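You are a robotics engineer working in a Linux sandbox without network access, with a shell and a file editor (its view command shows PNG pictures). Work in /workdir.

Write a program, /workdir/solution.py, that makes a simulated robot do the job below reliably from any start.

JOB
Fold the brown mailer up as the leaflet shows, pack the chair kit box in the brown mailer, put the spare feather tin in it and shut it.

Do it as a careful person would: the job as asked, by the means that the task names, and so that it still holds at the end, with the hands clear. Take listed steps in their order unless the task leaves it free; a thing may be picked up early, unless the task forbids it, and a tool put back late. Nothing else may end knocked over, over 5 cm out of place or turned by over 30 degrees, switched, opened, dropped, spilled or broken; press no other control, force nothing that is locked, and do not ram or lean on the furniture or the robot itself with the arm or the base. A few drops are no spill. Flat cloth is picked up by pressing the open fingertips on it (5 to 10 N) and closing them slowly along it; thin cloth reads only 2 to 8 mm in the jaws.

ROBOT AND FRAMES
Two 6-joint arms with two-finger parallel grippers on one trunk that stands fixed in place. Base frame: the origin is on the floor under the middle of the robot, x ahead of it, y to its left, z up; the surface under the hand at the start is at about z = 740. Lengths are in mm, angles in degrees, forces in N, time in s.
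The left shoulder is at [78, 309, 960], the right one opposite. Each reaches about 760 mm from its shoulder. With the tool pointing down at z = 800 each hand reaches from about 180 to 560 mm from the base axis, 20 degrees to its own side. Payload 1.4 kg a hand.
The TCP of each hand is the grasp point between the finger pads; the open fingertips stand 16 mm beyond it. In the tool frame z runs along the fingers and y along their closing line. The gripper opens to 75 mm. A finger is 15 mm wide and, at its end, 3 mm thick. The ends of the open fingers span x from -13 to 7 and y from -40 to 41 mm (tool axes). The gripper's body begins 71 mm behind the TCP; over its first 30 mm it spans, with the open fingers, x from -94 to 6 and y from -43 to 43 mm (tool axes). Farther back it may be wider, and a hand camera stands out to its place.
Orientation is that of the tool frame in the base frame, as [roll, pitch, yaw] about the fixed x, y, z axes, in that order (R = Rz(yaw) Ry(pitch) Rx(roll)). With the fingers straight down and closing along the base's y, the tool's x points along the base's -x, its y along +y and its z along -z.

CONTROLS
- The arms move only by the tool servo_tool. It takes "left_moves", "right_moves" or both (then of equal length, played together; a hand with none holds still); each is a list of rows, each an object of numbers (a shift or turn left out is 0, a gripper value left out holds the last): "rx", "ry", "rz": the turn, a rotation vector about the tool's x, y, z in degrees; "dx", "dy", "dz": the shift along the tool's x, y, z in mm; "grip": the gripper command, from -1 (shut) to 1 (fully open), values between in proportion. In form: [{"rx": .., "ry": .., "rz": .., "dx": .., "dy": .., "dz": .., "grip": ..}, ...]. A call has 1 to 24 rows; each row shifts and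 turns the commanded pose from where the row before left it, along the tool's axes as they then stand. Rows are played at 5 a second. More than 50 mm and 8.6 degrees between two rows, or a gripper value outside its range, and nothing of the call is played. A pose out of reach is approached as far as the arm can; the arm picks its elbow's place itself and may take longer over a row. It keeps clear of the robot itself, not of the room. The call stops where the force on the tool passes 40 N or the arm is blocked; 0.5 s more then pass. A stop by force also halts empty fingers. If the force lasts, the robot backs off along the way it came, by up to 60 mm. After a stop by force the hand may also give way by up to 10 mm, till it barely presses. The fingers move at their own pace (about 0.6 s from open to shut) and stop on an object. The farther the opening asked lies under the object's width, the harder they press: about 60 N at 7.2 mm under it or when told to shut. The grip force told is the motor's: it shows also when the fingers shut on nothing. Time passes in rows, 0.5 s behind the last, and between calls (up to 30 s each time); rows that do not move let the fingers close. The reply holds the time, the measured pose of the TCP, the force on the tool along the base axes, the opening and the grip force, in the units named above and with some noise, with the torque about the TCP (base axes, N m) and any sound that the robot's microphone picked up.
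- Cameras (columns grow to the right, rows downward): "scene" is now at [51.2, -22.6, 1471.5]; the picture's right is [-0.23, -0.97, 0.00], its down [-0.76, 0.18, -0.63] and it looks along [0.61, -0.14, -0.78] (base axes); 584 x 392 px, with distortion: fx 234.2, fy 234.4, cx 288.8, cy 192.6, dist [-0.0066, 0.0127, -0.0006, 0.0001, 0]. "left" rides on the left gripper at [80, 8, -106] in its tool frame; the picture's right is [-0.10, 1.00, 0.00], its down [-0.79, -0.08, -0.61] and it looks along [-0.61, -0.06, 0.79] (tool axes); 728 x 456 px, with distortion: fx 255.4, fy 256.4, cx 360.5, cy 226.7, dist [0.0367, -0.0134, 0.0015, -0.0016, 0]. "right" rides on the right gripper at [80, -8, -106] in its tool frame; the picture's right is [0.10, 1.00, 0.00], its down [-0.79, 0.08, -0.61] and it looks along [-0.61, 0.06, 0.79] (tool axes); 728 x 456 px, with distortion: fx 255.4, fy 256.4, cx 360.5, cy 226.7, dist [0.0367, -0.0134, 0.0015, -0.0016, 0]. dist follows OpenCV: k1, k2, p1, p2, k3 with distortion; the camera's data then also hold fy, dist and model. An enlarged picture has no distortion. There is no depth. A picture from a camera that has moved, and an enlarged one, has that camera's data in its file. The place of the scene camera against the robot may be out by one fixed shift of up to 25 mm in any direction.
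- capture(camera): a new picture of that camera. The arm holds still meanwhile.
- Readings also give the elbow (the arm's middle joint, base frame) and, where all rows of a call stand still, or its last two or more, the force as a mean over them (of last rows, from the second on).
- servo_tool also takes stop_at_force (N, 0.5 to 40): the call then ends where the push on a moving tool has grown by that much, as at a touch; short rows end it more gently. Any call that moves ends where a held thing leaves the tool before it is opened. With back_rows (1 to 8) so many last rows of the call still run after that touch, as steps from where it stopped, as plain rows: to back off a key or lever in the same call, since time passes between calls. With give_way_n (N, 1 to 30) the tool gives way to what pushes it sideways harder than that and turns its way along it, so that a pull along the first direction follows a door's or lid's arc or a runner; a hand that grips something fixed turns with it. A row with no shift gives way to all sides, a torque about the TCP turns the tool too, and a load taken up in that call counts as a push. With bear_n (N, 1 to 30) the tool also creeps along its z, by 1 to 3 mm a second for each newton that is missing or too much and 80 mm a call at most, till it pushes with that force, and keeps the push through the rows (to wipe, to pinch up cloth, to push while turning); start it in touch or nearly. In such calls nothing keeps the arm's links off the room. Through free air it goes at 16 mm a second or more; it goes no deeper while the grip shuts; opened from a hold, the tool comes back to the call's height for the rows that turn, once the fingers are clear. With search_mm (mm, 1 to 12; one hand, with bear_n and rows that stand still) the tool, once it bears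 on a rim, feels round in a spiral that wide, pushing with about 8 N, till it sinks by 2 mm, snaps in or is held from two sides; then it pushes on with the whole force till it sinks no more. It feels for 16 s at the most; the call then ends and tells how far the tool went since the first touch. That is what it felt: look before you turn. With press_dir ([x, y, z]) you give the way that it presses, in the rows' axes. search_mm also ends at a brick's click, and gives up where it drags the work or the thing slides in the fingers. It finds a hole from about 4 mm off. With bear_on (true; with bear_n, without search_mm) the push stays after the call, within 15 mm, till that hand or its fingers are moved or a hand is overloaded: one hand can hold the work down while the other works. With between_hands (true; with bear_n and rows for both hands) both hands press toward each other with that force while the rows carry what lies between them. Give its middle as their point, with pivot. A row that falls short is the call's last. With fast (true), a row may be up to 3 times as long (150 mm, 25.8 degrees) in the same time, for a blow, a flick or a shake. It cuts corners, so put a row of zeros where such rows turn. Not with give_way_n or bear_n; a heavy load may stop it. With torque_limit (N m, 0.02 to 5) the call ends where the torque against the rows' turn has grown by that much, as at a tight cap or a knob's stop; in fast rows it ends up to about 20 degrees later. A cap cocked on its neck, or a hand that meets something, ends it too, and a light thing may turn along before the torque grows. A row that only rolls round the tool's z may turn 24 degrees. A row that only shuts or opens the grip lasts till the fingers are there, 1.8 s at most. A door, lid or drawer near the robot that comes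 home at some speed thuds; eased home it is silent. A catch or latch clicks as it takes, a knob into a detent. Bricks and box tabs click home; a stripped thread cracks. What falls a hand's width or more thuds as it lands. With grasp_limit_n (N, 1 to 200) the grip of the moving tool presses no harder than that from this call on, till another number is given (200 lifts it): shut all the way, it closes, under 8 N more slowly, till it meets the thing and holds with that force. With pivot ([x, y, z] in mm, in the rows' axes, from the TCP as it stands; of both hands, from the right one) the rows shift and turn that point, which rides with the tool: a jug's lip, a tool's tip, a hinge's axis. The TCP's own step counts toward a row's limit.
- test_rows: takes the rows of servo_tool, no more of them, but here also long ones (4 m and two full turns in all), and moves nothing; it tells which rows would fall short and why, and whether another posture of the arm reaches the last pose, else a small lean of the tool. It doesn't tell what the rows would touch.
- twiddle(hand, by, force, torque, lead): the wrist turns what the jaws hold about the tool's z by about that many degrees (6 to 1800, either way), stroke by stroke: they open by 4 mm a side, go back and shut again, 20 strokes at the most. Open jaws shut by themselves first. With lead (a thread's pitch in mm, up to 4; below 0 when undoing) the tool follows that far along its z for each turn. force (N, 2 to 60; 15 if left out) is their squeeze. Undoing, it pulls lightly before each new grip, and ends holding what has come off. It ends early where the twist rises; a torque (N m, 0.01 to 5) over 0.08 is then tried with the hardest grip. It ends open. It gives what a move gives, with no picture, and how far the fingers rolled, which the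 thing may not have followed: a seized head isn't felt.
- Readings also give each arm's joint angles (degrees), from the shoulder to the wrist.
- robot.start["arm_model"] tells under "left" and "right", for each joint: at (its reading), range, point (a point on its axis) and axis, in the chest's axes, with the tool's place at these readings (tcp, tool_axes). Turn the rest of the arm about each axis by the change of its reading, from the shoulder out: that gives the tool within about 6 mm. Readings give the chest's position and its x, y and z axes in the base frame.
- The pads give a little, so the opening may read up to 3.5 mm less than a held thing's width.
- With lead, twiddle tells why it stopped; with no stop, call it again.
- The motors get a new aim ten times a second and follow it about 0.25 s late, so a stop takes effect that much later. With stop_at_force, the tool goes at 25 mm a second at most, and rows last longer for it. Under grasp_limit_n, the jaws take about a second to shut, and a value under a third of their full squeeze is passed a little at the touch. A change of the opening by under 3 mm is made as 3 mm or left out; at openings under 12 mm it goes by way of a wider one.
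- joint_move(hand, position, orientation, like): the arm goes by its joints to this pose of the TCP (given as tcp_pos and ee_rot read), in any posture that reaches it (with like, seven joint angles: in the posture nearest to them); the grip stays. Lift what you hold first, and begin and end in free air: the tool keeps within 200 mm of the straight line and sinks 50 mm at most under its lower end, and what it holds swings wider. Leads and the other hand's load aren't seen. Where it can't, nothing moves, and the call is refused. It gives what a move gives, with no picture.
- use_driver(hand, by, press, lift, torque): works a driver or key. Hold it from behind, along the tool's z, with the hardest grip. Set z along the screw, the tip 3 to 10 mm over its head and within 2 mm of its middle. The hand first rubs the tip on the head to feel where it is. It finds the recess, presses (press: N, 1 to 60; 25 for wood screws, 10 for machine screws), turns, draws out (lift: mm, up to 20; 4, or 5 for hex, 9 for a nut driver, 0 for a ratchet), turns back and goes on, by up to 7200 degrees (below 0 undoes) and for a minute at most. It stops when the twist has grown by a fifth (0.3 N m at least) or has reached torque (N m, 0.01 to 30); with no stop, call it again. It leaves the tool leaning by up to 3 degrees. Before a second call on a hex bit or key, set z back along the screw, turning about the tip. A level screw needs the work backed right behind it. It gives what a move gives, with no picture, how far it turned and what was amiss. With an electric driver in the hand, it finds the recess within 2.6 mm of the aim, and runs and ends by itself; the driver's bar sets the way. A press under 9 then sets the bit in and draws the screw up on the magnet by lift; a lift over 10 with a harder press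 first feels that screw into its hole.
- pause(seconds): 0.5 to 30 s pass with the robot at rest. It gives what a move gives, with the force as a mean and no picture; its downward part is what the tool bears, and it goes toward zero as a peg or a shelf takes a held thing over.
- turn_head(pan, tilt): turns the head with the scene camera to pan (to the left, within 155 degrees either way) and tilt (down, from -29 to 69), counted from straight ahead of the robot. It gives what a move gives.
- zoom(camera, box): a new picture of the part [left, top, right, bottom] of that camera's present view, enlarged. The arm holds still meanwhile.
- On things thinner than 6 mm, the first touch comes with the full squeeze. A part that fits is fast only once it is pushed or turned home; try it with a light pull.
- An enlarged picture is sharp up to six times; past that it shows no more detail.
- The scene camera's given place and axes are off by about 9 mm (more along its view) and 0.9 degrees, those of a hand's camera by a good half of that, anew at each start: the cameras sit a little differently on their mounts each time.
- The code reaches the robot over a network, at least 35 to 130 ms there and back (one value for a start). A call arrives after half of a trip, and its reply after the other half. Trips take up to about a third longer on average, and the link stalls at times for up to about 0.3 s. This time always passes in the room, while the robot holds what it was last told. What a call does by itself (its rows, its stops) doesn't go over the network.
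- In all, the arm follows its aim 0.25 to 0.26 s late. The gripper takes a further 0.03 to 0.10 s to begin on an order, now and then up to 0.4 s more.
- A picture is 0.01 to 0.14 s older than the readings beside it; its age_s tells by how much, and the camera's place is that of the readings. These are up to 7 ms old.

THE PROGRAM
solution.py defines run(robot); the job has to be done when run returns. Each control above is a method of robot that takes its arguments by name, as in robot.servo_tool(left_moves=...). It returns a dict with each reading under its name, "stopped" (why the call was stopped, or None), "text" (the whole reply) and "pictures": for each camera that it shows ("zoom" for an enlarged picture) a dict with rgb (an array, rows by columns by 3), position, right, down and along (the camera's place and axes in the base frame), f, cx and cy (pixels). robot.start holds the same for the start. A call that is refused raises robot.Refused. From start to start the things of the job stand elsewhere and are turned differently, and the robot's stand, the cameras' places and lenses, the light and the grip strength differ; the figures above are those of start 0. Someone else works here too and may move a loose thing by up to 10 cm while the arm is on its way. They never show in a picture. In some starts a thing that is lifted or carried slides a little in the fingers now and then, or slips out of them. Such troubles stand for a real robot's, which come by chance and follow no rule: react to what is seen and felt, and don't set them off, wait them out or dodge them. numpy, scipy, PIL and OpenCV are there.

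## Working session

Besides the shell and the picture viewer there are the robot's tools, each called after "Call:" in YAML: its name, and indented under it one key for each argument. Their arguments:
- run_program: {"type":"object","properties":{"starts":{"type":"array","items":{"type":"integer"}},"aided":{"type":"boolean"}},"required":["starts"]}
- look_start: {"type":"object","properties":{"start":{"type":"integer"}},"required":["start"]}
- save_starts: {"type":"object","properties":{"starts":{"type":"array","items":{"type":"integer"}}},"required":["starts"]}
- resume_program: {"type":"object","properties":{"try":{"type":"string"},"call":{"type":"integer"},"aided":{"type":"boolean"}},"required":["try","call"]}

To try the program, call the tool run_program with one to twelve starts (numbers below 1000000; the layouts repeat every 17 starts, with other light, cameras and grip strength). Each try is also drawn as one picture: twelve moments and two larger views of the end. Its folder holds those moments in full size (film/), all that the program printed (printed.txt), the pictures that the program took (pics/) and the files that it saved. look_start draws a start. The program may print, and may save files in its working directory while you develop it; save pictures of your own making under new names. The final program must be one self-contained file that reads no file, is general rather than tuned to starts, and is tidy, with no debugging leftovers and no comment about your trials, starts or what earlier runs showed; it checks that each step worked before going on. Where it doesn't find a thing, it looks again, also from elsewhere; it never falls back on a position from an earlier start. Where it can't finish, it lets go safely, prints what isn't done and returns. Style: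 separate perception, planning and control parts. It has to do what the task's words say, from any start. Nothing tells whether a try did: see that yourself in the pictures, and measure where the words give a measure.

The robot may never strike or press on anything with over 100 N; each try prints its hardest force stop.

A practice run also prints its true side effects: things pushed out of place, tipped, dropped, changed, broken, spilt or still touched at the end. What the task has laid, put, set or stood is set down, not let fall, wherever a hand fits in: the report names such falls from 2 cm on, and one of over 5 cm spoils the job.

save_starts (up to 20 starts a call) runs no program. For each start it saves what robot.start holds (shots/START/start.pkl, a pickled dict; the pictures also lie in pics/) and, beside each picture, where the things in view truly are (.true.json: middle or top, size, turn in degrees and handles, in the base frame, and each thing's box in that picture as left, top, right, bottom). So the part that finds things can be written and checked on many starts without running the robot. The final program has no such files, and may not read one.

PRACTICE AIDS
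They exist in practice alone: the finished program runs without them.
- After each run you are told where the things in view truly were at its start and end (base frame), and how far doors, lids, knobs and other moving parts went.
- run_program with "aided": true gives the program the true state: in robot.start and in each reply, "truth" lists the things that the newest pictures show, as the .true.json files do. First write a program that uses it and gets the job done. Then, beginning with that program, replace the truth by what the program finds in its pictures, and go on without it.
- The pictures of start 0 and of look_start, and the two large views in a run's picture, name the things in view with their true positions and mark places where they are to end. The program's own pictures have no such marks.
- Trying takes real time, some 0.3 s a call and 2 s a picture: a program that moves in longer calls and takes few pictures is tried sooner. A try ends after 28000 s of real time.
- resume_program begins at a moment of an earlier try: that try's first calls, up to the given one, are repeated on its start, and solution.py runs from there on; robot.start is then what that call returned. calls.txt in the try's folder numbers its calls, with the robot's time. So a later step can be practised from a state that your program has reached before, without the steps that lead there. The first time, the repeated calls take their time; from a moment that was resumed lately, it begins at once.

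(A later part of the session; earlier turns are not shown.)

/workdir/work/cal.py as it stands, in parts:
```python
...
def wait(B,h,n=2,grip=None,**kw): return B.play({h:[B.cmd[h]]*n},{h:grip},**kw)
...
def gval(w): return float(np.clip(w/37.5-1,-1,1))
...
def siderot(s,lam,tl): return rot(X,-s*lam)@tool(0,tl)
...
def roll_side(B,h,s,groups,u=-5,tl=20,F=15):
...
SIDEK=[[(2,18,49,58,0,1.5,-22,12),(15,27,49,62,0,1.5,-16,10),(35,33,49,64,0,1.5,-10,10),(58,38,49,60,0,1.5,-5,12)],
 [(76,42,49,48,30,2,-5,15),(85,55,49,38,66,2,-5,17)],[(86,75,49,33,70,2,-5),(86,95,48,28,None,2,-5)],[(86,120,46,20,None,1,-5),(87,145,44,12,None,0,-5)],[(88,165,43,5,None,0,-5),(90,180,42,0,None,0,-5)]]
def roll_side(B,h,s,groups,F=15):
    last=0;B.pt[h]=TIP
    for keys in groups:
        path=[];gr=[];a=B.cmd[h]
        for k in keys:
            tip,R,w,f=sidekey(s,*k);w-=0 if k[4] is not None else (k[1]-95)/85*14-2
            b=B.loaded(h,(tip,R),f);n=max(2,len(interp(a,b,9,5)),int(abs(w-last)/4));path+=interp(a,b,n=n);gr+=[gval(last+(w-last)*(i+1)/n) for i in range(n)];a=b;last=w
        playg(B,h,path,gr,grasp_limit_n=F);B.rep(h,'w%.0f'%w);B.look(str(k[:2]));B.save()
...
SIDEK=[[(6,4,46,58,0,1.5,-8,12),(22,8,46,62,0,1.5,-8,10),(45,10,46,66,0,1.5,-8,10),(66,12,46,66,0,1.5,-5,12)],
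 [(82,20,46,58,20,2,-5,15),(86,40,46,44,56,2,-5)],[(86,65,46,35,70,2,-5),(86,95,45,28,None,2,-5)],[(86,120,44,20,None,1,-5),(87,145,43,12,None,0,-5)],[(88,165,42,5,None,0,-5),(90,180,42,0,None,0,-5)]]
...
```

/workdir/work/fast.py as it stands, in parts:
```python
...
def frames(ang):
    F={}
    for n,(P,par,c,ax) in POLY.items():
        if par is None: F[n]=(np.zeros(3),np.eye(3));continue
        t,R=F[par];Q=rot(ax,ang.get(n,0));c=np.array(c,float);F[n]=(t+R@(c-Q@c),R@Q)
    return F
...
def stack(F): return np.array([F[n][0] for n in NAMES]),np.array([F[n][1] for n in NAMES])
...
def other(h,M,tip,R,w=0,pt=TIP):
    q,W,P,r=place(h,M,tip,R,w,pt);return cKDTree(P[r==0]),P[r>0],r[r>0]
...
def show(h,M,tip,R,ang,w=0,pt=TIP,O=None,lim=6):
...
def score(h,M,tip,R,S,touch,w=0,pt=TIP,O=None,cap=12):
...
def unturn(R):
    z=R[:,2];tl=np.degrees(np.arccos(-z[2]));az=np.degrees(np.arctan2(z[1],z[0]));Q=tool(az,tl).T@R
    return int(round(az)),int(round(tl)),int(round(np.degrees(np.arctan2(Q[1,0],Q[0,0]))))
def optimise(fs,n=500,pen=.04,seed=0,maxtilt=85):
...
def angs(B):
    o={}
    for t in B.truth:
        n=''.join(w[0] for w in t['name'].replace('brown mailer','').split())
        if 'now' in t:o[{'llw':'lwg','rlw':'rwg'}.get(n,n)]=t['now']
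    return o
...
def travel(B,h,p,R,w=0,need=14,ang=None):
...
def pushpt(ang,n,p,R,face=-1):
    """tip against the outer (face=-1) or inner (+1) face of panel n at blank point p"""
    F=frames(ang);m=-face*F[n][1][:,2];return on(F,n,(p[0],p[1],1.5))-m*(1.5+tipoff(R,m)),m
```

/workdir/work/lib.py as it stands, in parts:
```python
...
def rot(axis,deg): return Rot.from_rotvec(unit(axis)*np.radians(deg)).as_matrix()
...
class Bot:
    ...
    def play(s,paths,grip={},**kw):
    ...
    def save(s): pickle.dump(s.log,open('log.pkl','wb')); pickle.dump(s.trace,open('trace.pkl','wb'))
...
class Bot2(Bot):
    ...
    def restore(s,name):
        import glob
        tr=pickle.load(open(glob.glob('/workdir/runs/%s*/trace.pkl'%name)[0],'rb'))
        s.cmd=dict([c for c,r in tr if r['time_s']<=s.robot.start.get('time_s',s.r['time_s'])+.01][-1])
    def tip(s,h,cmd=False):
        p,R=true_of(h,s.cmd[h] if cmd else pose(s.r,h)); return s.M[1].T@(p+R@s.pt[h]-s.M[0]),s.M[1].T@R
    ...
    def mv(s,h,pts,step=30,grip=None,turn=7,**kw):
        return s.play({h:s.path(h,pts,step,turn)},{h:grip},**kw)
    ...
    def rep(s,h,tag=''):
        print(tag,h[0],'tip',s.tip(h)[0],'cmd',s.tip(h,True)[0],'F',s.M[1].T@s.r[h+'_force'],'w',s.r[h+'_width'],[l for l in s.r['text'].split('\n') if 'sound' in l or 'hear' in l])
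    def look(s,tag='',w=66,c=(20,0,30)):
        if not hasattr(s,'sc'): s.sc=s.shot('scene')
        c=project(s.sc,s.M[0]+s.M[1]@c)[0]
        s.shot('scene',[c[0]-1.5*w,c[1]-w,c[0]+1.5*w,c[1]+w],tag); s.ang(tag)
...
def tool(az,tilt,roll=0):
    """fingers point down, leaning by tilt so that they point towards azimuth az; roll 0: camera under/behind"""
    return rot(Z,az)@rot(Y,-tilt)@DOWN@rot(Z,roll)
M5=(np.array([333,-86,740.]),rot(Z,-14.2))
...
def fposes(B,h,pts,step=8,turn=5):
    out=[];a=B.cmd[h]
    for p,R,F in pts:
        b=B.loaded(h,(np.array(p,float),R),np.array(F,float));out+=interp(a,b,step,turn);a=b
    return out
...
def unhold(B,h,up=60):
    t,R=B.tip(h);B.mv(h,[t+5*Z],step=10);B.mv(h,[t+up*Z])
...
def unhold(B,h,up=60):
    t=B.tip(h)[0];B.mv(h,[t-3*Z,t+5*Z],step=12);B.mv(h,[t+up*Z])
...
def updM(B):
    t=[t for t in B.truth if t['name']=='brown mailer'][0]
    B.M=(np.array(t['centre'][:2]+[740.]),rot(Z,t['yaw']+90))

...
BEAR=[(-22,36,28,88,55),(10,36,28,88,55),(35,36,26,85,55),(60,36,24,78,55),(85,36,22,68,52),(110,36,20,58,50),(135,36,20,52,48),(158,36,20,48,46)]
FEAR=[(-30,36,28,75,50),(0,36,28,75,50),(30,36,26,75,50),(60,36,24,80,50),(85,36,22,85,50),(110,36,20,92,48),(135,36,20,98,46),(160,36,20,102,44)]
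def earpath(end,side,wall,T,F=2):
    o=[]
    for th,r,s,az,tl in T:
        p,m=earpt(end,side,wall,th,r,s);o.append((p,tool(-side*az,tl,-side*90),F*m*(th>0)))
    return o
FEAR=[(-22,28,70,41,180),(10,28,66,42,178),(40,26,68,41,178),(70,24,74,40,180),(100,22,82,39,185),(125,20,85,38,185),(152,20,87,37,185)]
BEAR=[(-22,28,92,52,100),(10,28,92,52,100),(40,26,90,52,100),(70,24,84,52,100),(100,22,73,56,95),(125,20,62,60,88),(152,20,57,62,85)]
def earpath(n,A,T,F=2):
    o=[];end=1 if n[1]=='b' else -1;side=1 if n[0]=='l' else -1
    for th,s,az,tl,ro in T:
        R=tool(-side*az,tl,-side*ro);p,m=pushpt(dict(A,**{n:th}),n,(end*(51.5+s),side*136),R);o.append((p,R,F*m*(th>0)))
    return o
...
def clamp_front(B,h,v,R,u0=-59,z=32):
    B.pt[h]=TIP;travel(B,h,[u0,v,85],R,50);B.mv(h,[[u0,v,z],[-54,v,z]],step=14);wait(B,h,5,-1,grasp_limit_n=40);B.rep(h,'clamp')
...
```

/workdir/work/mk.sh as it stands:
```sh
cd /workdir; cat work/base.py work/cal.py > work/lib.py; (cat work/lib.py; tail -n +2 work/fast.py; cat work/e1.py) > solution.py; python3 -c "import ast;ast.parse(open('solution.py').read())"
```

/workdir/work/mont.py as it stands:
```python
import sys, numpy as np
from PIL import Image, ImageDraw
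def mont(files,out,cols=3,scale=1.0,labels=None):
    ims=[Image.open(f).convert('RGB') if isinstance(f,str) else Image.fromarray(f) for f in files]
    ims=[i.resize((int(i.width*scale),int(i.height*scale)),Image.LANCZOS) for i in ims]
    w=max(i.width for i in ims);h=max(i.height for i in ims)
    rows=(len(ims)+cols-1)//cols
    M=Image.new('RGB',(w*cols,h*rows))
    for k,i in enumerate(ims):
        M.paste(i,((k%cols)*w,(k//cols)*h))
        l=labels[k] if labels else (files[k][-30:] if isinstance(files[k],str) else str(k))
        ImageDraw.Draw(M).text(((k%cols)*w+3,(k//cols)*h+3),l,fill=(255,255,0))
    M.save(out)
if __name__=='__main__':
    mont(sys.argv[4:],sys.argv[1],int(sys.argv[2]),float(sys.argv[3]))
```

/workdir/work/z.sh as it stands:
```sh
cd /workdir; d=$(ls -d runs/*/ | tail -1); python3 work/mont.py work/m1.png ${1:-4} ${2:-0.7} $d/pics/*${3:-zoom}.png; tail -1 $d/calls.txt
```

```bash
cd /workdir/work; cat fast.py; cat e1.py
```

```text
from lib import *
from scipy.spatial import cKDTree, ConvexHull
from scipy import ndimage as ndi
import warnings;warnings.simplefilter('ignore')
def rect(u0,u1,v0,v1): return [(u0,v0),(u1,v0),(u1,v1),(u0,v1)]
def both(P): return P+[(u,-v) for u,v in P[::-1]]
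POLY={'base':(rect(-51.5,51.5,-103.3,103.3),None,None,None),
 'fw':(rect(-116.4,-51.5,-100,100),'base',(-51.5,0,1.5),Y),'bw':(rect(51.5,116.5,-100,100),'base',(51.5,0,1.5),-Y),
 'l':(rect(116.5,216.3,-92.3,92.3),'bw',(116.5,0,1.5),-Y),
 'tf':(both([(216.3,87.2),(251.8,87.2),(268.5,80.4),(275.3,63.9)]),'l',(216.3,0,1.5),-Y)}
for n,s in (('l',1),('r',-1)):
    m=lambda P:[(u,s*v) for u,v in P];ear=[(54.9,100),(114.5,100),(113,121.7),(98.3,146.8),(59.1,146.8),(54.9,141)]
    POLY[n+'fe']=(m([(-u,v) for u,v in ear]),'fw',(0,100*s,1.5),s*X);POLY[n+'be']=(m(ear),'bw',(0,100*s,1.5),s*X)
    POLY[n+'ow']=(m(rect(-52.8,52.8,103.3,168.4)),'base',(0,103.3*s,1.5),s*X)
    POLY[n+'wt']=(m(rect(-48.5,48.5,168.4,175.2)),n+'ow',(0,168.4*s,1.5),s*X)
    POLY[n+'iw']=(m([(-48.5,175.2),(48.5,175.2),(45.7,237.2),(10,237.2),(8.2,240.5),(-8.2,240.5),(-10,237.2),(-45.7,237.2)]),n+'wt',(0,175.2*s,1.5),s*X)
    POLY[n+'wg']=(m([(120.4,92.3),(120.4,100),(124.7,110.6),(130.4,119.5),(137.6,128.1),(147.8,137.4),(161.7,147.7),(190.1,147.7),(209.4,92.3)]),'l',(0,92.3*s,1.5),s*X)
NAMES=list(POLY)
def _sdf(P):
    im=np.ones((600,520),np.uint8);cv2.fillPoly(im,[np.round((np.array(P)+[180,300])*16).astype(np.int32)],0,shift=4);return ndi.distance_transform_edt(im).astype(np.float32)
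SDF=np.array([_sdf(POLY[n][0]) for n in NAMES])
def frames(ang):
    F={}
    for n,(P,par,c,ax) in POLY.items():
        if par is None: F[n]=(np.zeros(3),np.eye(3));continue
        t,R=F[par];Q=rot(ax,ang.get(n,0));c=np.array(c,float);F[n]=(t+R@(c-Q@c),R@Q)
    return F
def on(F,n,p): return F[n][0]+F[n][1]@np.array(p,float)
def stack(F): return np.array([F[n][0] for n in NAMES]),np.array([F[n][1] for n in NAMES])
def gaps(S,P):
    Q=(P[None]-S[0][:,None])@S[1]
    i=np.clip(Q[...,1]+300.5,0,599).astype(int);j=np.clip(Q[...,0]+180.5,0,519).astype(int)
    return np.hypot(SDF[np.arange(len(NAMES))[:,None],i,j],Q[...,2]-1.5)-1.5
def surf(V,step):
    V=np.array(V,float);out=[]
    for s in ConvexHull(V).simplices:
        a,b,c=V[s];n=int(max(np.linalg.norm(b-a),np.linalg.norm(c-a),np.linalg.norm(c-b))/step)+1
        i,j=np.mgrid[:n+1,:n+1];m=i+j<=n
        out.append(a+np.outer(i[m]/n,b-a)+np.outer(j[m]/n,c-a))
    P=np.vstack(out);return np.vstack([V,P[np.unique(np.round(P/step),axis=0,return_index=True)[1]]])
def box(x,y,z): return [(a,b,c) for a in x for b in y for c in z]
SEC=[(16,-5,2.5),(-11,-26,7),(-32,-46,15),(-43,-66,19),(-49,-93,22),(-65,-93,25)]
FING=np.vstack([surf([(x,y,z) for z,x0,t in (a,b) for x in (x0,6) for y in (0,t)],st) for a,b,st in zip(SEC,SEC[1:],(4,6,9,11,11))])
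BODY=surf(box((-94,6),(-43,43),(-65,-101)),11)
CAM={h:np.vstack([surf(np.array(box((-21,21),(-21,21),(-24,0)))@np.array([[-.79,0,-.61],[0,1,0],[-.61,0,.79]])+[80,8*SIDE[h],-106],10),surf(box((-8,75),(-12,12),(-110,-122)),14)]) for h in SIDE}
def shape(h,q,w):
    """points (base frame), radii, labels"""
    p,R,P,A=fk(h,q,True);a5=A[4]*SIDE[h]
    L=np.vstack([FING+[0,w/2,0],FING*[1,-1,1]-[0,w/2,0],BODY,CAM[h]])
    S=np.vstack([np.linspace(P[4]+35*a5,P[4]+80*a5,4),np.linspace(P[3]-18*A[3],P[3]+18*A[3],3),np.linspace(P[4]-10*R[:,2],P[4]+60*R[:,2],4),np.linspace(P[2],P[3],10)])
    return np.vstack([L@R.T+p,S]),np.r_[np.zeros(len(L)),[35]*4,[39]*3,[36]*4,[38]*10]
LAB={h:np.array(['f+']*len(FING)+['f-']*len(FING)+['body']*len(BODY)+['cam']*len(CAM[h])+['j5']*4+['j4']*3+['j6']*4+['fore']*10) for h in SIDE}
def bodygap(W,r):
    k=slice(0,-10);W,r=W[k],r[k];return (np.where(W[:,2]-r<920,W[:,0]-165,W[:,0]-110)-r*.6)[np.abs(W[:,1])<520].min(initial=99)
def place(h,M,tip,R,w=0,pt=TIP):
    Rb=M[1]@R;q=ik(h,M[0]+M[1]@np.array(tip,float)-Rb@pt,Rb)
    if q is None or np.isnan(q).any(): return None
    W,r=shape(h,q,w);return q,W,(W-M[0])@M[1],r
def other(h,M,tip,R,w=0,pt=TIP):
    q,W,P,r=place(h,M,tip,R,w,pt);return cKDTree(P[r==0]),P[r>0],r[r>0]
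def othergap(O,P,r): return min((O[0].query(P[::2],distance_upper_bound=90)[0]-r[::2]).min(),(np.linalg.norm(P[::2,None]-O[1],axis=2)-r[::2,None]-O[2]).min())
def show(h,M,tip,R,ang,w=0,pt=TIP,O=None,lim=6):
    s=place(h,M,tip,R,w,pt)
    if s is None: return 'unreachable'
    q,W,P,r=s;o=['r%.0f b%.0f'%(min((q-LIM[:,0]).min(),(LIM[:,1]-q).min()),bodygap(W,r))];G=gaps(stack(frames(ang)),P)-r
    for n,g in zip(NAMES+['table'],list(G)+[P[:,2]-r]):
        for l in ('f+','f-','body','cam','j5','j4','j6','fore'):
            k=np.where(LAB[h]==l)[0];i=k[g[k].argmin()]
            if g[i]<lim:o.append('%s/%s %.0f'%(n,l,g[i])+('@%.0f'%(-(P[i]-tip)@R[:,2]) if l[1] in '+-' else ''))
    if O is not None:o.append('other %.0f'%othergap(O,P,r))
    return ' '.join(o)
def score(h,M,tip,R,S,touch,w=0,pt=TIP,O=None,cap=12):
    s=place(h,M,tip,R,w,pt)
    if s is None: return -60
    q,W,P,r=s;m=min((q-LIM[:,0]).min(),(LIM[:,1]-q).min(),(q[2]-LIM[2,0]) and 150-q[2]+8)
    if m<0: return -30+m/5
    b=bodygap(W,r)
    if b<-10: return -20+b/5
    G=np.vstack([gaps(S,P)-r,P[:,2]-r]);far=np.linalg.norm(P-tip,axis=1)
    t=[m*1.5,b]
    for n,g in zip(NAMES+['table'],G):
        if n in touch: k=far>12;t.append((g[k]/np.minimum(far[k],60)*60).min())
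        else: t.append(g.min())
    if O is not None:t.append(othergap(O,P,r)-10)
    t=np.minimum(t,cap);return t.min()+.05*(t-cap).sum()
def unturn(R):
    z=R[:,2];tl=np.degrees(np.arccos(-z[2]));az=np.degrees(np.arctan2(z[1],z[0]));Q=tool(az,tl).T@R
    return int(round(az)),int(round(tl)),int(round(np.degrees(np.arctan2(Q[1,0],Q[0,0]))))
def optimise(fs,n=500,pen=.04,seed=0,maxtilt=85):
    rng=np.random.default_rng(seed);C=[]
    while len(C)<n*6 and len(C)<20000:
        C.append(tool(rng.uniform(-180,180),np.degrees(np.arccos(rng.uniform(cosd(maxtilt),1))),rng.uniform(-180,180)))
    C=np.array(C)
    for it in range(3):
        Sc=np.array([[f(R) for R in C] for f in fs]);keep=np.unique(np.argsort(-Sc,1)[:,:250]);C,Sc=C[keep],Sc[:,keep]
        D=np.degrees(np.arccos(np.clip((np.einsum('aij,bij->ab',C,C)-1)/2,-1,1)));D=pen*D+(D/25)**2*.5
        V=Sc[0];bk=[]
        for s in Sc[1:]: T=V[:,None]-D;bk.append(T.argmax(0));V=T.max(0)+s
        i=[V.argmax()]
        for b in bk[::-1]:i.append(b[i[-1]])
        best=C[i[::-1]];sc=Sc[np.arange(len(fs)),i[::-1]]
        C=np.array(list(best)+[Rot.from_rotvec(np.radians(rng.normal(size=3)*(10,4,0)[it])).as_matrix()@best[rng.integers(len(best))] for k in range(n)])
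    return best,sc
def angs(B):
    o={}
    for t in B.truth:
        n=''.join(w[0] for w in t['name'].replace('brown mailer','').split())
        if 'now' in t:o[{'llw':'lwg','rlw':'rwg'}.get(n,n)]=t['now']
    return o
def tq(h,q):
    x=CAL[h];g=grav(h,q);return q+x[0]+x[1]*g+x[2]*np.tanh(g/.05)
def travel(B,h,p,R,w=0,need=14,ang=None):
    B.known=dict(getattr(B,'known',{}),**angs(B));S=stack(frames(ang or B.known));o='left' if h=='right' else 'right';t=B.tip(o)
    O=other(o,B.M,t[0],t[1],B.r[o+'_width'],B.pt[o])
    qa=ik(h,*B.cmd[h]);C=B.tocmd(h,(np.array(p,float),R));qb=ik(h,*C);rng=np.random.default_rng(0);wm=max(w,B.r[h+'_width'])
    x=CAL[h][4];Rb=Rot.from_rotvec(np.radians(x[3:])).as_matrix();c=np.array([333,-86,743.])
    def f(q):
        b=bodygap(*shape(h,q,wm));W,r=shape(h,tq(h,q),wm);P=((W-c)@Rb.T+c+x[:3]-B.M[0])@B.M[1]
        return min((gaps(S,P)-r).min(),(P[:,2]-r).min(),othergap(O,P,r)-15,b+need-4)
    da,db=f(qa),f(qb)
    def ok(a,b):
        n=int(np.abs(a-b).max()/3)+2
        for k in rng.permutation(n-1)+1:
            q=a+(b-a)*k/n
            if f(q)<min(need,da-2+np.abs(q-qa).max()*.3,db-2+np.abs(q-qb).max()*.3):return False
        return True
    via=[]
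    if not ok(qa,qb):
        A,Bq=[],[]
        for i in range(900):
            v=np.clip(qa+(qb-qa)*rng.random()+rng.normal(size=6)*(5+i/16),LIM[:,0]+3,LIM[:,1]-3)
            if f(v)<need: continue
            a,b=ok(qa,v),ok(v,qb)
            if a and b: via=[v];break
            if a: A.append(v);via=next(([v,u] for u in Bq[-6:] if ok(v,u)),[])
            if b: Bq.append(v);via=next(([u,v] for u in A[-6:] if ok(u,v)),[])
            if via: break
        else: B.save();raise SystemExit('no path %.0f %.0f'%(da,db))
    for q in via+[qb]:B.gojoint(h,*fk(h,q),grip=gval(w))
def tipoff(R,m): return 2.5*abs(R[:,1]@m)+5.5*abs(R[:,0]@m)
def pushpt(ang,n,p,R,face=-1):
    """tip against the outer (face=-1) or inner (+1) face of panel n at blank point p"""
    F=frames(ang);m=-face*F[n][1][:,2];return on(F,n,(p[0],p[1],1.5))-m*(1.5+tipoff(R,m)),m
def run(robot):
    B=Bot2(robot,M5);B.restore('052');h='right';L='left';B.M=(np.array([340,-144,740.]),rot(Z,1))
    for T in (6,24,60):
        if T>6: B.play({h:fposes(B,h,[rod(*k) for k in ROD[5:]],20)})
        B.look('at')
        for i in range(1+T//31): robot.pause(seconds=min(T,30))
        B.look('held %d'%T)
        B.play({h:fposes(B,h,[rod(*k[:-1],0) for k in ROD[:3:-1]+[(66,)+ROD[3][1:]]],25)});B.look('back');B.save()
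```

```bash
cd /workdir; ls runs | tail -15; ls runs/064*; for r in 056 063 064; do echo == $r; f=$(ls runs/$r*/*.py 2>/dev/null); echo $f; [ -n "$f" ] && sed -n '/^def run(robot)/,$p' $f; done
```

```text
052_start5
053_start5
054_start5
055_start5
056_start5
057_start5
058_start5
059_start5
060_start5
061_start5
062_start5
063_start5
064_start5
065_start5
066_start5
calls.txt
film
film.png
log.pkl
pics
printed.txt
solution.py
trace.pkl
== 056
runs/056_start5/solution.py
def run(robot):
    B=Bot2(robot,M5);B.restore('053');h='right';L='left';B.M=(np.array([339,-145,740.]),rot(Z,0));B.look('held')
    for n,T in(('rfe',FEAR),('rbe',BEAR)):
        A=angs(B);P=earpath(n,A,T)
        p,R,F=P[0]
        travel(B,h,p-30*R[:,2],R);B.mv(h,[p]);B.look('start');B.save()
        for grp in (P[1:4],P[4:6],P[6:]):
            B.play({h:fposes(B,h,grp,10)});B.rep(h);B.look('ear')
        P=earpath(n,A,T,0)
        B.play({h:fposes(B,h,P[-2:1:-1],15)});t,R=B.tip(h,True);B.mv(h,[t-70*R[:,2]]);B.look('back');B.save()
== 063
runs/063_start5/solution.py
def run(robot):
    B=Bot2(robot,M5);B.restore('056');h='right';L='left';B.M=(np.array([339,-146,740.]),rot(Z,0));B.look('held')
    unhold(B,L,90);Rl=tool(-90,20);clamp_front(B,L,45,Rl);B.look('clamped');p=B.tip(L,True)[0];W=B.M[0]+B.M[1]@p;Rl=B.M[1]@Rl;updM(B);p=B.M[1].T@(W-B.M[0]);Rl=B.M[1].T@Rl
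    Q=rot(X,-3.5);c=np.array([0,230,0]);B.mv(L,[(c+Q@(p-c)+3*Z,Q@Rl)],step=6,turn=2);B.look('tipped');B.save()
    R=siderot(-1,58,12);travel(B,h,[-8,-262,24],R);B.mv(h,[[-8,-256,9],[-8,-221,9]],step=9);B.rep(h,'in')
    B.play({L:fposes(B,L,[(p,Rl,0*Z),(p-2*Z,Rl,-6*Z)],5)});B.rep(L);B.look('down');B.save()
    roll_side(B,h,-1,SIDEK,25)
    wait(B,h,5,-1,grasp_limit_n=40);B.rep(h);B.look('shut');B.save()
    wait(B,h,4,gval(30));B.look('open');t,R=B.tip(h,True);B.mv(h,[t-70*R[:,2]]);B.look('free');B.save()
== 064
runs/064_start5/solution.py
def run(robot):
    B=Bot2(robot,M5);B.restore('063');h='right';L='left';B.M=(np.array([337,-143,740.]),rot(Z,0))
    roll_side(B,h,-1,SIDEK,15)
    wait(B,h,5,-1,grasp_limit_n=25);B.rep(h);B.look('shut');B.save()
    wait(B,h,4,gval(30));B.look('open');t,R=B.tip(h,True);B.mv(h,[t-70*R[:,2]]);B.look('free');B.save()
```

```bash
cd /workdir; cat runs/064*/printed.txt | cut -c1-220 | tail -30; cat runs/056*/printed.txt | cut -c1-220 | tail -30; ls start0/pics shots/5/pics
```

```text
w0 r tip [  -7.4 -140.7   96. ] cmd [  -6.1 -140.    99.6] F [ 1.5 -3.1 -2. ] w 0.0 []
(66, 10) M[337.0, -143.0, 741.0] -89.0 t0 riw=6 rwt=7 fw=90 lfe=-1 row=66 rfe=88 rbe=76 low=1 rlwg=14 bw=58 lwt=1 lbe=-1
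w30 r tip [ -6.2 -96.1  79.8] cmd [-11.4 -92.6  73.5] F [-1.6 -6.1  4.6] w 29.9 []
(90, 40) M[337.0, -143.0, 741.0] -89.0 t0 rwt=26 riw=12 fw=90 row=90 rfe=90 lfe=-1 rbe=90 low=1 rlwg=14 bw=58 lwt=1 lbe=-1
w46 r tip [ -5.5 -93.2  53.3] cmd [ -11.5 -100.2   44.8] F [ 0.2 -0.2  2.1] w 44.6 []
(90, 100) M[337.0, -143.0, 741.0] -89.0 t0 rwt=56 row=90 riw=49 rfe=90 fw=90 rbe=90 lfe=-1 low=1 rlwg=14 bw=59 lbe=-1 lwt=1
w24 r tip [ -4.  -93.3  38.3] cmd [ -5.  -90.3  35.8] F [-4.8 -1.5  0.3] w 22.7 []
(89, 145) M[337.0, -143.0, 741.0] -89.0 t0 rwt=72 riw=84 row=89 rfe=89 fw=90 rbe=90 lfe=-1 low=1 rlwg=14 bw=60 lbe=-1 lwt=1
w-2 r tip [ -2.9 -98.7  32. ] cmd [ -5.  -99.9  22.9] F [-4.9 -3.2 13.1] w 12.2 []
(90, 180) M[337.0, -143.0, 741.0] -89.0 t0 riw=107 row=90 rwt=69 rfe=90 fw=90 rbe=90 lfe=-1 low=1 bw=60 rlwg=14 lbe=-1 lwt=1
 r tip [ -2.9 -99.9  31.9] cmd [ -5.  -99.9  22.9] F [-3.4 -2.4 11.8] w 9.7 []
shut M[337.0, -143.0, 741.0] -89.0 t0 riw=112 row=90 rwt=68 rfe=90 fw=90 rbe=90 lfe=-1 low=1 rlwg=14 bw=60 lbe=-1 lwt=1
open M[337.0, -143.0, 741.0] -89.0 t0 riw=101 row=89 rfe=89 rwt=62 fw=90 rbe=89 lfe=-1 low=1 bw=60 rlwg=14 lbe=-1 lwt=1
free M[337.0, -143.0, 741.0] -89.0 t0 riw=63 fw=90 rwt=40 rfe=87 lfe=-1 row=59 rbe=76 low=1 bw=60 rlwg=14 lbe=-1 lwt=1
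held M[339.0, -145.0, 741.0] -90.0 t0 fw=75 bw=70 rlwg=14 lfe=-1 lbe=-1 l=1 tf=1 lwt=1 llwg=1 rfe=-1 rbe=-1
start M[339.0, -145.0, 741.0] -90.0 t0 rfe=-1 fw=75 bw=70 lfe=-1 lbe=-1 l=1 lwt=1 rbe=-1
 r tip [ -30.4 -117.7   31.5] cmd [ -27.7 -115.1   35. ] F [-3.2  1.6  2.7] w 0.0 []
ear M[339.0, -145.0, 741.0] -90.0 t0 rfe=66 fw=86 bw=70 rbe=-1 lfe=-1 lbe=-1 l=1 rlwg=14
 r tip [-29.2 -81.9  28.6] cmd [-32.9 -79.9  29.3] F [ 2.1 -3.7 -2.9] w 0.0 []
ear M[339.0, -145.0, 741.0] -90.0 t0 rfe=131 fw=71 bw=70 rbe=-1 lfe=-1 lbe=-1 l=1 rlwg=14
 r tip [-40.9 -69.2  24.8] cmd [-46.7 -67.1  25.1] F [ 1.2 -2.3 -1. ] w 0.0 []
ear M[339.0, -146.0, 741.0] -90.0 t0 rfe=156 bw=70 fw=68 lbe=-1 lfe=-1 rbe=-1 l=1 lwt=1
back M[339.0, -146.0, 741.0] -90.0 t0 bw=70 fw=68 rfe=80 lbe=-1 lfe=-1 l=1 lwt=1 llwg=1
start M[339.0, -146.0, 741.0] -90.0 t0 rbe=-1 bw=70 fw=68 rlwg=14 lbe=-1 lfe=-1 rfe=80 l=1
 r tip [  27.4 -115.5   31.1] cmd [  25.5 -113.    36.7] F [ 2.6 -2.9 -1.7] w 0.0 []
ear M[339.0, -146.0, 741.0] -90.0 t0 rbe=74 bw=76 rfe=80 fw=68 rlwg=14 lbe=-1 lfe=-1 l=1
 r tip [ 28.5 -80.4  28.5] cmd [ 30.2 -80.4  31.8] F [ 0.2 -2.3 -0.4] w 0.0 []
ear M[339.0, -146.0, 741.0] -90.0 t0 rbe=125 rfe=80 fw=68 bw=63 rlwg=14 lfe=-1 lbe=-1 l=1
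 r tip [ 42.1 -71.4  27.4] cmd [ 43.2 -71.3  28. ] F [-0.1 -2.5  0.4] w 0.0 []
ear M[339.0, -146.0, 741.0] -90.0 t0 rbe=148 fw=68 bw=58 rfe=80 rlwg=14 lfe=-1 lbe=-1 l=1
back M[339.0, -146.0, 741.0] -90.0 t0 fw=68 bw=58 rbe=76 rlwg=14 lfe=-1 lbe=-1 rfe=80 lwt=1
shots/5/pics:
000_left.json
000_left.png
000_left.true.json
000_right.json
000_right.png
000_right.true.json
000_scene.json
000_scene.png
000_scene.true.json

start0/pics:
000_left.json
000_left.png
000_right.json
000_right.png
000_scene.json
000_scene.png
```

View /workdir/runs/064_start5/film.png

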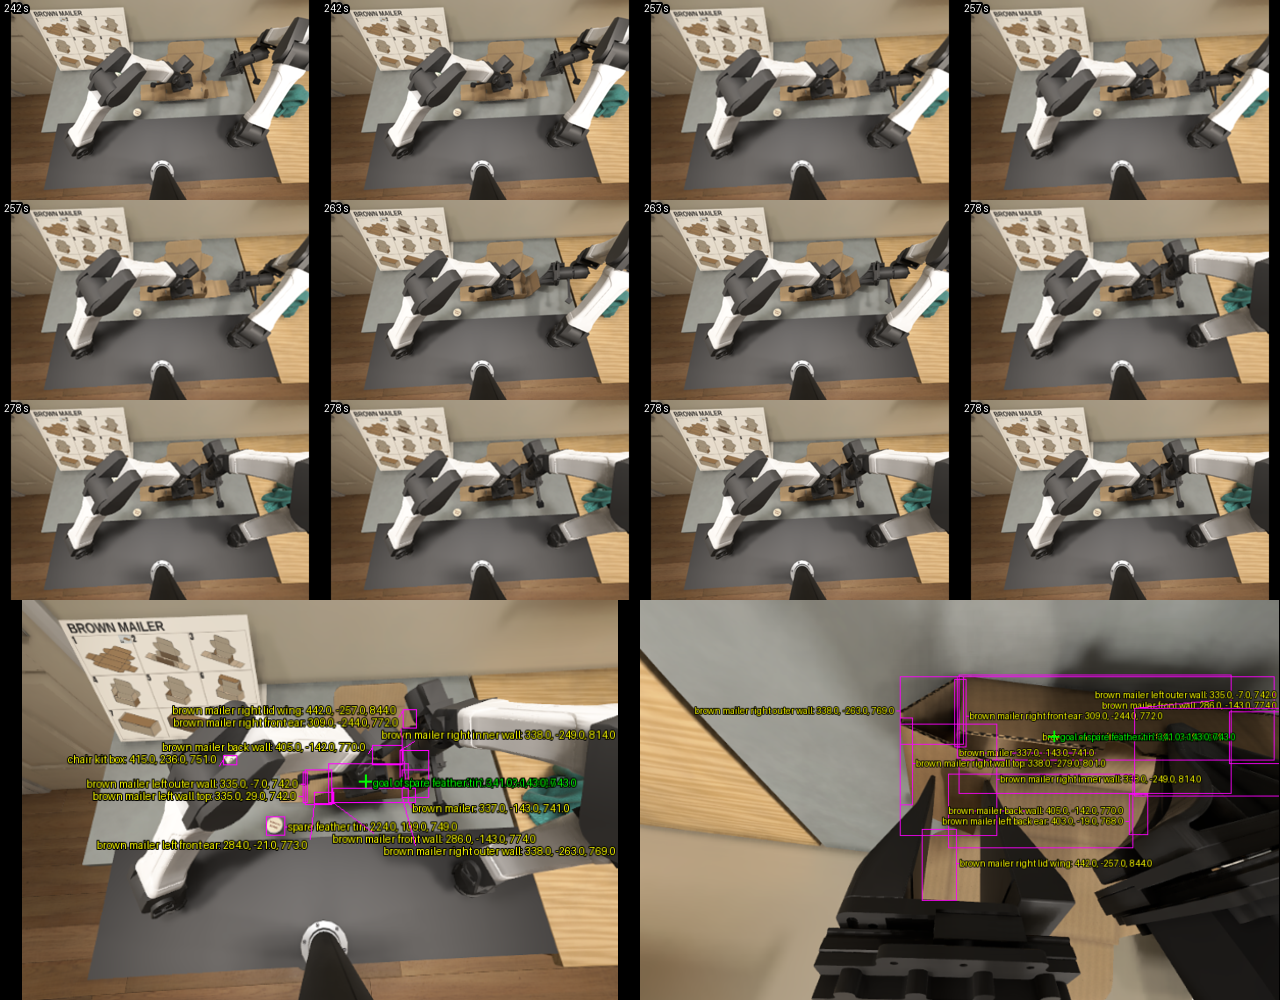

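View /workdir/start0/pics/000_scene.png

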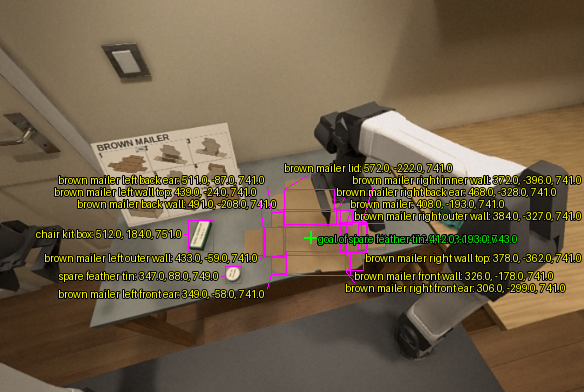

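```bash
cd /workdir; cat > work/e1.py <<'EOF'
def run(robot):
    B=Bot2(robot,M5);B.restore('066');h='right';L='left';B.M=(np.array([336,-147,740.]),rot(Z,-1));B.look('held')
    t,R=B.tip(h,True);B.mv(h,[t-90*R[:,2]]);B.look('out')
    unhold(B,L,90);Rl=tool(-90,20);clamp_front(B,L,45,Rl);B.look('clamped');p=B.tip(L,True)[0];W=B.M[0]+B.M[1]@p;Rl=B.M[1]@Rl;updM(B);p=B.M[1].T@(W-B.M[0]);Rl=B.M[1].T@Rl
    B.play({L:fposes(B,L,[(p,Rl,0*Z),(p-2*Z,Rl,-6*Z)],5)});B.save()
    for n,T in(('rfe',FEAR),('rbe',BEAR)):
        A=angs(B);P=earpath(n,A,T)
        p,R,F=P[0]
        travel(B,h,p-30*R[:,2],R);B.mv(h,[p]);B.look('start');B.save()
        B.play({h:fposes(B,h,P[1:],10)});B.rep(h);robot.pause(seconds=5);B.look('ear')
        P=earpath(n,A,T,0)
        B.play({h:fposes(B,h,P[-2:1:-1],15)});t,R=B.tip(h,True);B.mv(h,[t-70*R[:,2]]);B.look('back');B.save()
    A=angs(B);R=tool(110,40,130)
    P=[pushpt(dict(A,bw=a),'bw',(101.5,-88),R) for a in (A['bw']-18,A['bw'],90,100)]
    travel(B,h,P[0][0]-30*R[:,2],R);B.mv(h,[P[0][0]]);B.look('start')
    B.play({h:fposes(B,h,[(p,R,3*m) for p,m in P[1:]],6)});B.look('reset');robot.pause(seconds=3)
    B.mv(h,[P[1][0],P[0][0],P[0][0]-50*R[:,2]],step=12);B.look('back');B.save()
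EOF
bash work/mk.sh
```

```text
(no output)
```

Call:
resume_program:
  try: "066_start5"
  call: 155
  aided: true

```text
start 5: the program ran to its end; ended at 302 s after 38 calls; force stops 0; side effects: mailer front is still touched; picture: runs/067_start5/film.png
truly, at the start (base frame, mm): brown mailer middle [333.0, -86.0, 741.0], turned -104.0 degrees; chair kit box middle [415.0, 236.0, 751.0], turned 153.0 degrees; brown mailer inside top [337.0, -87.0, 743.0], turned -104.0 degrees; spare feather tin middle [224.0, 109.0, 749.0], turned 68.0 degrees; brown mailer front wall middle [252.0, -66.0, 741.0], turned to 0.0 degrees (shut 90.0, open 0.0); brown mailer back wall middle [415.0, -107.0, 741.0], turned to -0.0 degrees (shut 90.0, open 0.0); brown mailer left inner wall middle [384.0, 114.0, 741.0], turned to -0.0 degrees (shut 90.0, open 0.0); brown mailer right outer wall middle [300.0, -218.0, 741.0], turned to -0.0 degrees (shut 90.0, open 0.0); brown mailer right front ear middle [223.0, -185.0, 741.0], turned to -0.0 degrees (shut 90.0, open 0.0); brown mailer right back ear middle [383.0, -225.0, 741.0], turned to 0.0 degrees (shut 90.0, open 0.0); brown mailer left wall top middle [375.0, 81.0, 741.0], turned to -0.0 degrees (shut 90.0, open 0.0); brown mailer right wall top middle [291.0, -253.0, 741.0], turned to -0.0 degrees (shut 90.0, open 0.0); brown mailer left outer wall middle [366.0, 46.0, 741.0], turned to -0.0 degrees (shut 90.0, open 0.0); brown mailer left front ear middle [283.0, 53.0, 741.0], turned to -0.0 degrees (shut 90.0, open 0.0); brown mailer left back ear middle [443.0, 13.0, 741.0], turned to 0.0 degrees (shut 90.0, open 0.0); brown mailer lid middle [495.0, -127.0, 741.0], turned to -0.0 degrees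 (shut 90.0, open 0.0)
truly, at the end (base frame, mm): brown mailer middle [323.0, -150.0, 741.0], turned -92.0 degrees; chair kit box middle [415.0, 236.0, 751.0], turned 153.0 degrees; brown mailer inside top [327.0, -150.0, 743.0], turned -92.0 degrees; spare feather tin middle [224.0, 109.0, 749.0], turned 68.0 degrees; brown mailer front wall middle [272.0, -148.0, 774.0], turned to 91.1 degrees (shut 90.0, open 0.0); brown mailer right lid wing middle [372.0, -267.0, 856.0], turned to 16.3 degrees (shut 90.0, open 0.0); brown mailer left front ear middle [276.0, -26.0, 773.0], turned to -1.1 degrees (shut 90.0, open 0.0); brown mailer right back ear middle [369.0, -274.0, 773.0], turned to 8.8 degrees (shut 90.0, open 0.0); brown mailer left outer wall middle [328.0, -14.0, 742.0], turned to 0.1 degrees (shut 90.0, open 0.0); brown mailer back wall middle [377.0, -152.0, 774.0], turned to 84.8 degrees (shut 90.0, open 0.0); brown mailer lid middle [383.0, -153.0, 856.0], turned to 2.0 degrees (shut 90.0, open 0.0); brown mailer left back ear middle [383.0, -30.0, 772.0], turned to -3.9 degrees (shut 90.0, open 0.0); brown mailer left wall top middle [329.0, 21.0, 742.0], turned to 1.0 degrees (shut 90.0, open 0.0); brown mailer right outer wall middle [318.0, -286.0, 742.0], turned to -0.0 degrees (shut 90.0, open 0.0); brown mailer left lid wing middle [387.0, -37.0, 856.0], turned to 0.8 degrees (shut 90.0, open 0.0); brown mailer right front ear middle [291.0, -250.0, 772.0], turned to 88.4 degrees (shut 90.0, open 0.0)
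truly, parts that move: brown mailer front wall turns from 90 (shut) to 0 (open) degrees: 0 at the start, 0 to 91.6 on the way, 91.1 at the end; brown mailer back wall turns from 90 (shut) to 0 (open) degrees: -0 at the start, -0 to 143.5 on the way, 84.8 at the end; brown mailer left inner wall turns from 90 (shut) to 0 (open) degrees: -0 at the start, -0 to 0.5 on the way, 0.5 at the end; brown mailer right outer wall turns from 90 (shut) to 0 (open) degrees: -0 at the start, -0.1 to 0.1 on the way, -0 at the end; brown mailer right front ear turns from 90 (shut) to 0 (open) degrees: -0 at the start, -1.2 to 151.3 on the way, 88.4 at the end; brown mailer right back ear turns from 90 (shut) to 0 (open) degrees: 0 at the start, -16 to 21 on the way, 8.8 at the end; brown mailer left wall top turns from 90 (shut) to 0 (open) degrees: -0 at the start, -0 to 1.3 on the way, 1 at the end; brown mailer right wall top turns from 90 (shut) to 0 (open) degrees: -0 at the start, -0 to 0.7 on the way, 0.6 at the end
held M[336.0, -147.0, 741.0] -91.0 t0 lwt=1 liw=0 lbe=-4 lfe=-1 tf=1 l=4 llwg=1 rlwg=13 bw=85 fw=73 rbe=-4
out M[336.0, -147.0, 741.0] -91.0 t0 lwt=1 liw=0 lbe=-4 lfe=-1 rlwg=13 llwg=1 tf=1 l=4 rbe=-4 bw=85 fw=73
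clamp l tip [-55.1  42.6  34.4] cmd [-54.  45.  32.] F [-0.6  0.7  0.1] w 2.2 []
clamped M[333.0, -147.0, 742.0] -91.0 t0 fw=90 lfe=-1 rlwg=13 bw=81 lbe=-4 l=4 lwt=1 tf=1 llwg=1 rbe=-4 rfe=-1
start M[333.0, -147.0, 741.0] -91.0 t0 rfe=-1 fw=90 lfe=-1 bw=81 rbe=-4 lbe=-4 l=4 lwt=1
 r tip [-30.  -71.9  21. ] cmd [-40.  -67.1  21.1] F [0.4 1.1 2.9] w 0.0 []
ear M[333.0, -147.0, 741.0] -91.0 t0 rfe=151 fw=90 lfe=-1 rbe=-4 bw=81 rlwg=13 lbe=-4 l=4
back M[333.0, -147.0, 741.0] -91.0 t0 fw=90 lfe=-1 rfe=88 bw=81 lbe=-4 rlwg=13 rbe=-4 l=4
start M[333.0, -147.0, 741.0] -91.0 t0 rbe=-4 fw=90 lfe=-1 rlwg=13 rfe=88 bw=81 lbe=-4 l=4
 r tip [ 67.  -92.9  32. ] cmd [ 38.6 -71.7  25.9] F [ 0.7 -9.6  5.1] w 0.0 []
ear M[327.0, -146.0, 742.0] -92.0 t0 rbe=21 fw=92 lfe=-1 rlwg=20 rfe=88 rwt=1 bw=97 l=4 lbe=-4 llwg=1
  >> the left forearm leant on something, up to 6 N
back M[322.0, -151.0, 742.0] -92.0 t0 fw=91 lfe=-1 rlwg=16 rbe=9 rwt=1 bw=85 lbe=-4 rfe=88 l=2
start M[323.0, -150.0, 741.0] -92.0 t0 fw=91 rbe=9 rlwg=16 lfe=-1 bw=85 l=2 rfe=88 lbe=-4 rwt=1 lwt=1
reset M[323.0, -150.0, 742.0] -92.0 t0 rbe=9 fw=91 rlwg=16 lfe=-1 rfe=88 bw=96 l=2 rwt=1 lbe=-4 llwg=1
back M[323.0, -150.0, 741.0] -92.0 t0 fw=91 rlwg=16 lfe=-1 rbe=9 bw=85 l=2 lbe=-4 lwt=1 llwg=1 rfe=88
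```

```bash
cd /workdir; bash work/z.sh 4 0.55; cat runs/067*/calls.txt | tail -42 | cut -c1-150
```

```text
193 302.1 s zoom
152 236.7 s pause
153 236.8 s zoom
154 240.8 s servo_tool
155 240.9 s zoom
156 241.0 s capture
157 241.1 s zoom
158 242.5 s servo_tool
159 242.6 s zoom
160 244.8 s servo_tool
161 246.1 s servo_tool
162 247.8 s servo_tool
163 249.8 s servo_tool
164 251.4 s servo_tool
165 254.4 s servo_tool
166 254.5 s zoom
167 256.7 s servo_tool
168 260.0 s servo_tool
169 260.8 s servo_tool
170 260.9 s zoom
171 264.5 s servo_tool
172 270.1 s pause
173 270.2 s zoom
174 272.5 s servo_tool
175 273.7 s servo_tool
176 273.8 s zoom
177 277.1 s servo_tool
178 277.9 s servo_tool
179 278.0 s zoom
180 281.6 s servo_tool
181 287.2 s pause
182 287.3 s zoom
183 289.7 s servo_tool
184 291.0 s servo_tool
185 291.1 s zoom
186 292.5 s servo_tool
187 293.3 s servo_tool
188 293.4 s zoom
189 295.6 s servo_tool
190 295.8 s zoom
191 299.4 s pause
192 302.0 s servo_tool
193 302.1 s zoom
```

View /workdir/work/m1.png

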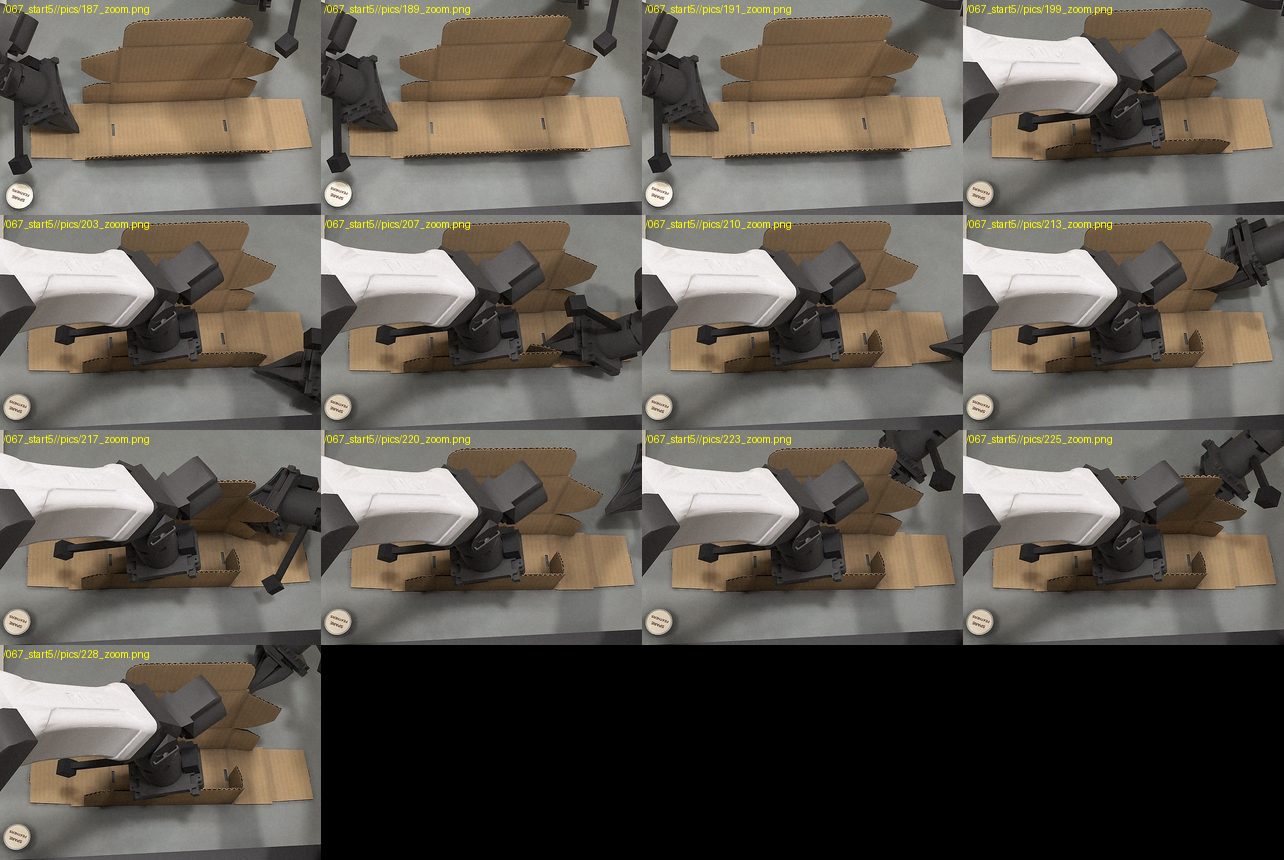

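```bash
cd /workdir; cat > work/t.py <<'EOF'
from fast import *; import lib; lib.pushpt=pushpt; lib.frames=frames; lib.on=on
M=(np.array([333,-147,740.]),rot(Z,-1))
A=dict(fw=90,bw=83,rfe=88,rwg=13,l=4)
O=other('left',M,np.array([-54,45,32.]),tool(-90,20))
def mk(th,s,bw):
    a=dict(A,rbe=th,bw=bw);S=stack(frames(a))
    def f(R):
        p,m=pushpt(a,'rbe',(51.5+s,-135),R);return score('right',M,p,R,S,['rbe'],O=O,cap=16)
    return f
K=[(-22,18,83),(10,18,88),(40,18,90),(70,18,88),(100,18,82),(125,18,76),(150,18,72)]
best,sc=optimise([mk(*k) for k in K],n=300)
for k,R,s in zip(K,best,sc):
    a=dict(A,rbe=k[0],bw=k[2]);p,m=pushpt(a,'rbe',(51.5+k[1],-135),R)
    print(k,unturn(R),'%.1f'%s,p,show('right',M,p,R,a,O=O,lim=12))
EOF
cd work; time python3 t.py
```

```text
(-22, 18, 83) (-179, 25, 171) 13.5 [  73.3 -129.8   17. ] r10 b99 rbe/f+ 1@0 rbe/f- 0@0 other 86
(10, 18, 88) (126, 29, 118) 15.0 [  53.1 -135.7   19.5] r24 b99 rbe/f+ -0@0 rbe/f- 1@0 other 140
(40, 18, 90) (92, 49, 91) 14.5 [  34.1 -131.1   19.5] r38 b90 rbe/f+ 0@0 rbe/f- 1@0 other 183
(70, 18, 88) (87, 56, 90) 15.4 [  21.  -116.7   20.6] r35 b67 rbe/f+ -0@-0 rbe/f- 1@-0 other 180
(100, 18, 82) (82, 64, 90) 15.4 [ 19.4 -96.5  24.2] r26 b56 rbe/f+ 0@0 rbe/f- 1@0 other 172
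(125, 18, 76) (67, 65, 93) 13.6 [ 26.2 -82.6  26.3] r23 b39 rbe/f+ -0@-0 rbe/f- 1@-0 other 159
(150, 18, 72) (57, 67, 89) 11.4 [ 37.1 -71.7  25.1] r26 b40 rfe/f- 12@48 rbe/f+ 0@0 rbe/f- 0@0 other 137
real	0m19.389s
user	0m19.420s
sys	0m0.092s
```

```bash
cd /workdir; cat >> work/cal.py <<'EOF'
BEAR=[(-22,18,120,32,114),(10,18,112,36,108),(40,18,94,48,93),(70,18,87,56,90),(100,18,82,62,90),(125,18,67,64,92),(150,18,57,66,89)]
def earpath(n,A,T,F=(0,4.5,4,3,2.5,2,2)):
    o=[];end=1 if n[1]=='b' else -1;side=1 if n[0]=='l' else -1
    for (th,s,az,tl,ro),f in zip(T,F):
        R=tool(-side*az,tl,-side*ro);p,m=pushpt(dict(A,**{n:th}),n,(end*(51.5+s),side*135),R);o.append((p,R,f*m))
    return o
EOF
cat > work/e1.py <<'EOF'
def run(robot):
    B=Bot2(robot,M5);B.restore('067');h='right';L='left';B.M=(np.array([333,-147,740.]),rot(Z,-1));B.look('held')
    for n,T in(('rbe',BEAR),):
        A=angs(B);P=earpath(n,A,T)
        p,R,F=P[0]
        travel(B,h,p-30*R[:,2],R);B.mv(h,[p]);B.look('start');B.save()
        for g in (P[1:2],P[2:4],P[4:]):
            B.play({h:fposes(B,h,g,10)});B.rep(h);B.look('ear')
        robot.pause(seconds=5)
        P=earpath(n,A,T,[0]*9)
        B.play({h:fposes(B,h,P[-2:2:-1],15)});t,R=B.tip(h,True);B.mv(h,[t-70*R[:,2]]);B.look('back');B.save()
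    A=angs(B);R=tool(110,40,130)
    P=[pushpt(dict(A,bw=a),'bw',(101.5,-88),R) for a in (A['bw']-18,A['bw'],88,96)]
    travel(B,h,P[0][0]-30*R[:,2],R);B.mv(h,[P[0][0]]);B.look('start')
    B.play({h:fposes(B,h,[(p,R,2*m) for p,m in P[1:]],6)});B.look('reset');robot.pause(seconds=3)
    B.mv(h,[P[1][0],P[0][0],P[0][0]-50*R[:,2]],step=12);B.look('back');B.save()
    p=np.array([-51.5,45,32.]);Rl=tool(-90,20)
    Q=rot(X,-3.5);c=np.array([0,230,0]);B.mv(L,[(c+Q@(p-c)+3*Z,Q@Rl)],step=6,turn=2);B.look('tipped');B.save()
    R=siderot(-1,58,12);travel(B,h,[-8,-262,24],R);B.mv(h,[[-8,-256,9],[-8,-221,9]],step=9);B.rep(h,'in')
    B.play({L:fposes(B,L,[(p,Rl,0*Z),(p-2*Z,Rl,-6*Z)],5)});B.rep(L);B.look('down');B.save()
    roll_side(B,h,-1,SIDEK,15)
    wait(B,h,5,-1,grasp_limit_n=25);B.rep(h);B.look('shut');B.save()
    wait(B,h,4,gval(30));B.look('open');t,R=B.tip(h,True);B.mv(h,[t-70*R[:,2]]);B.look('free');B.save()
EOF
bash work/mk.sh
```

```text
(no output)
```

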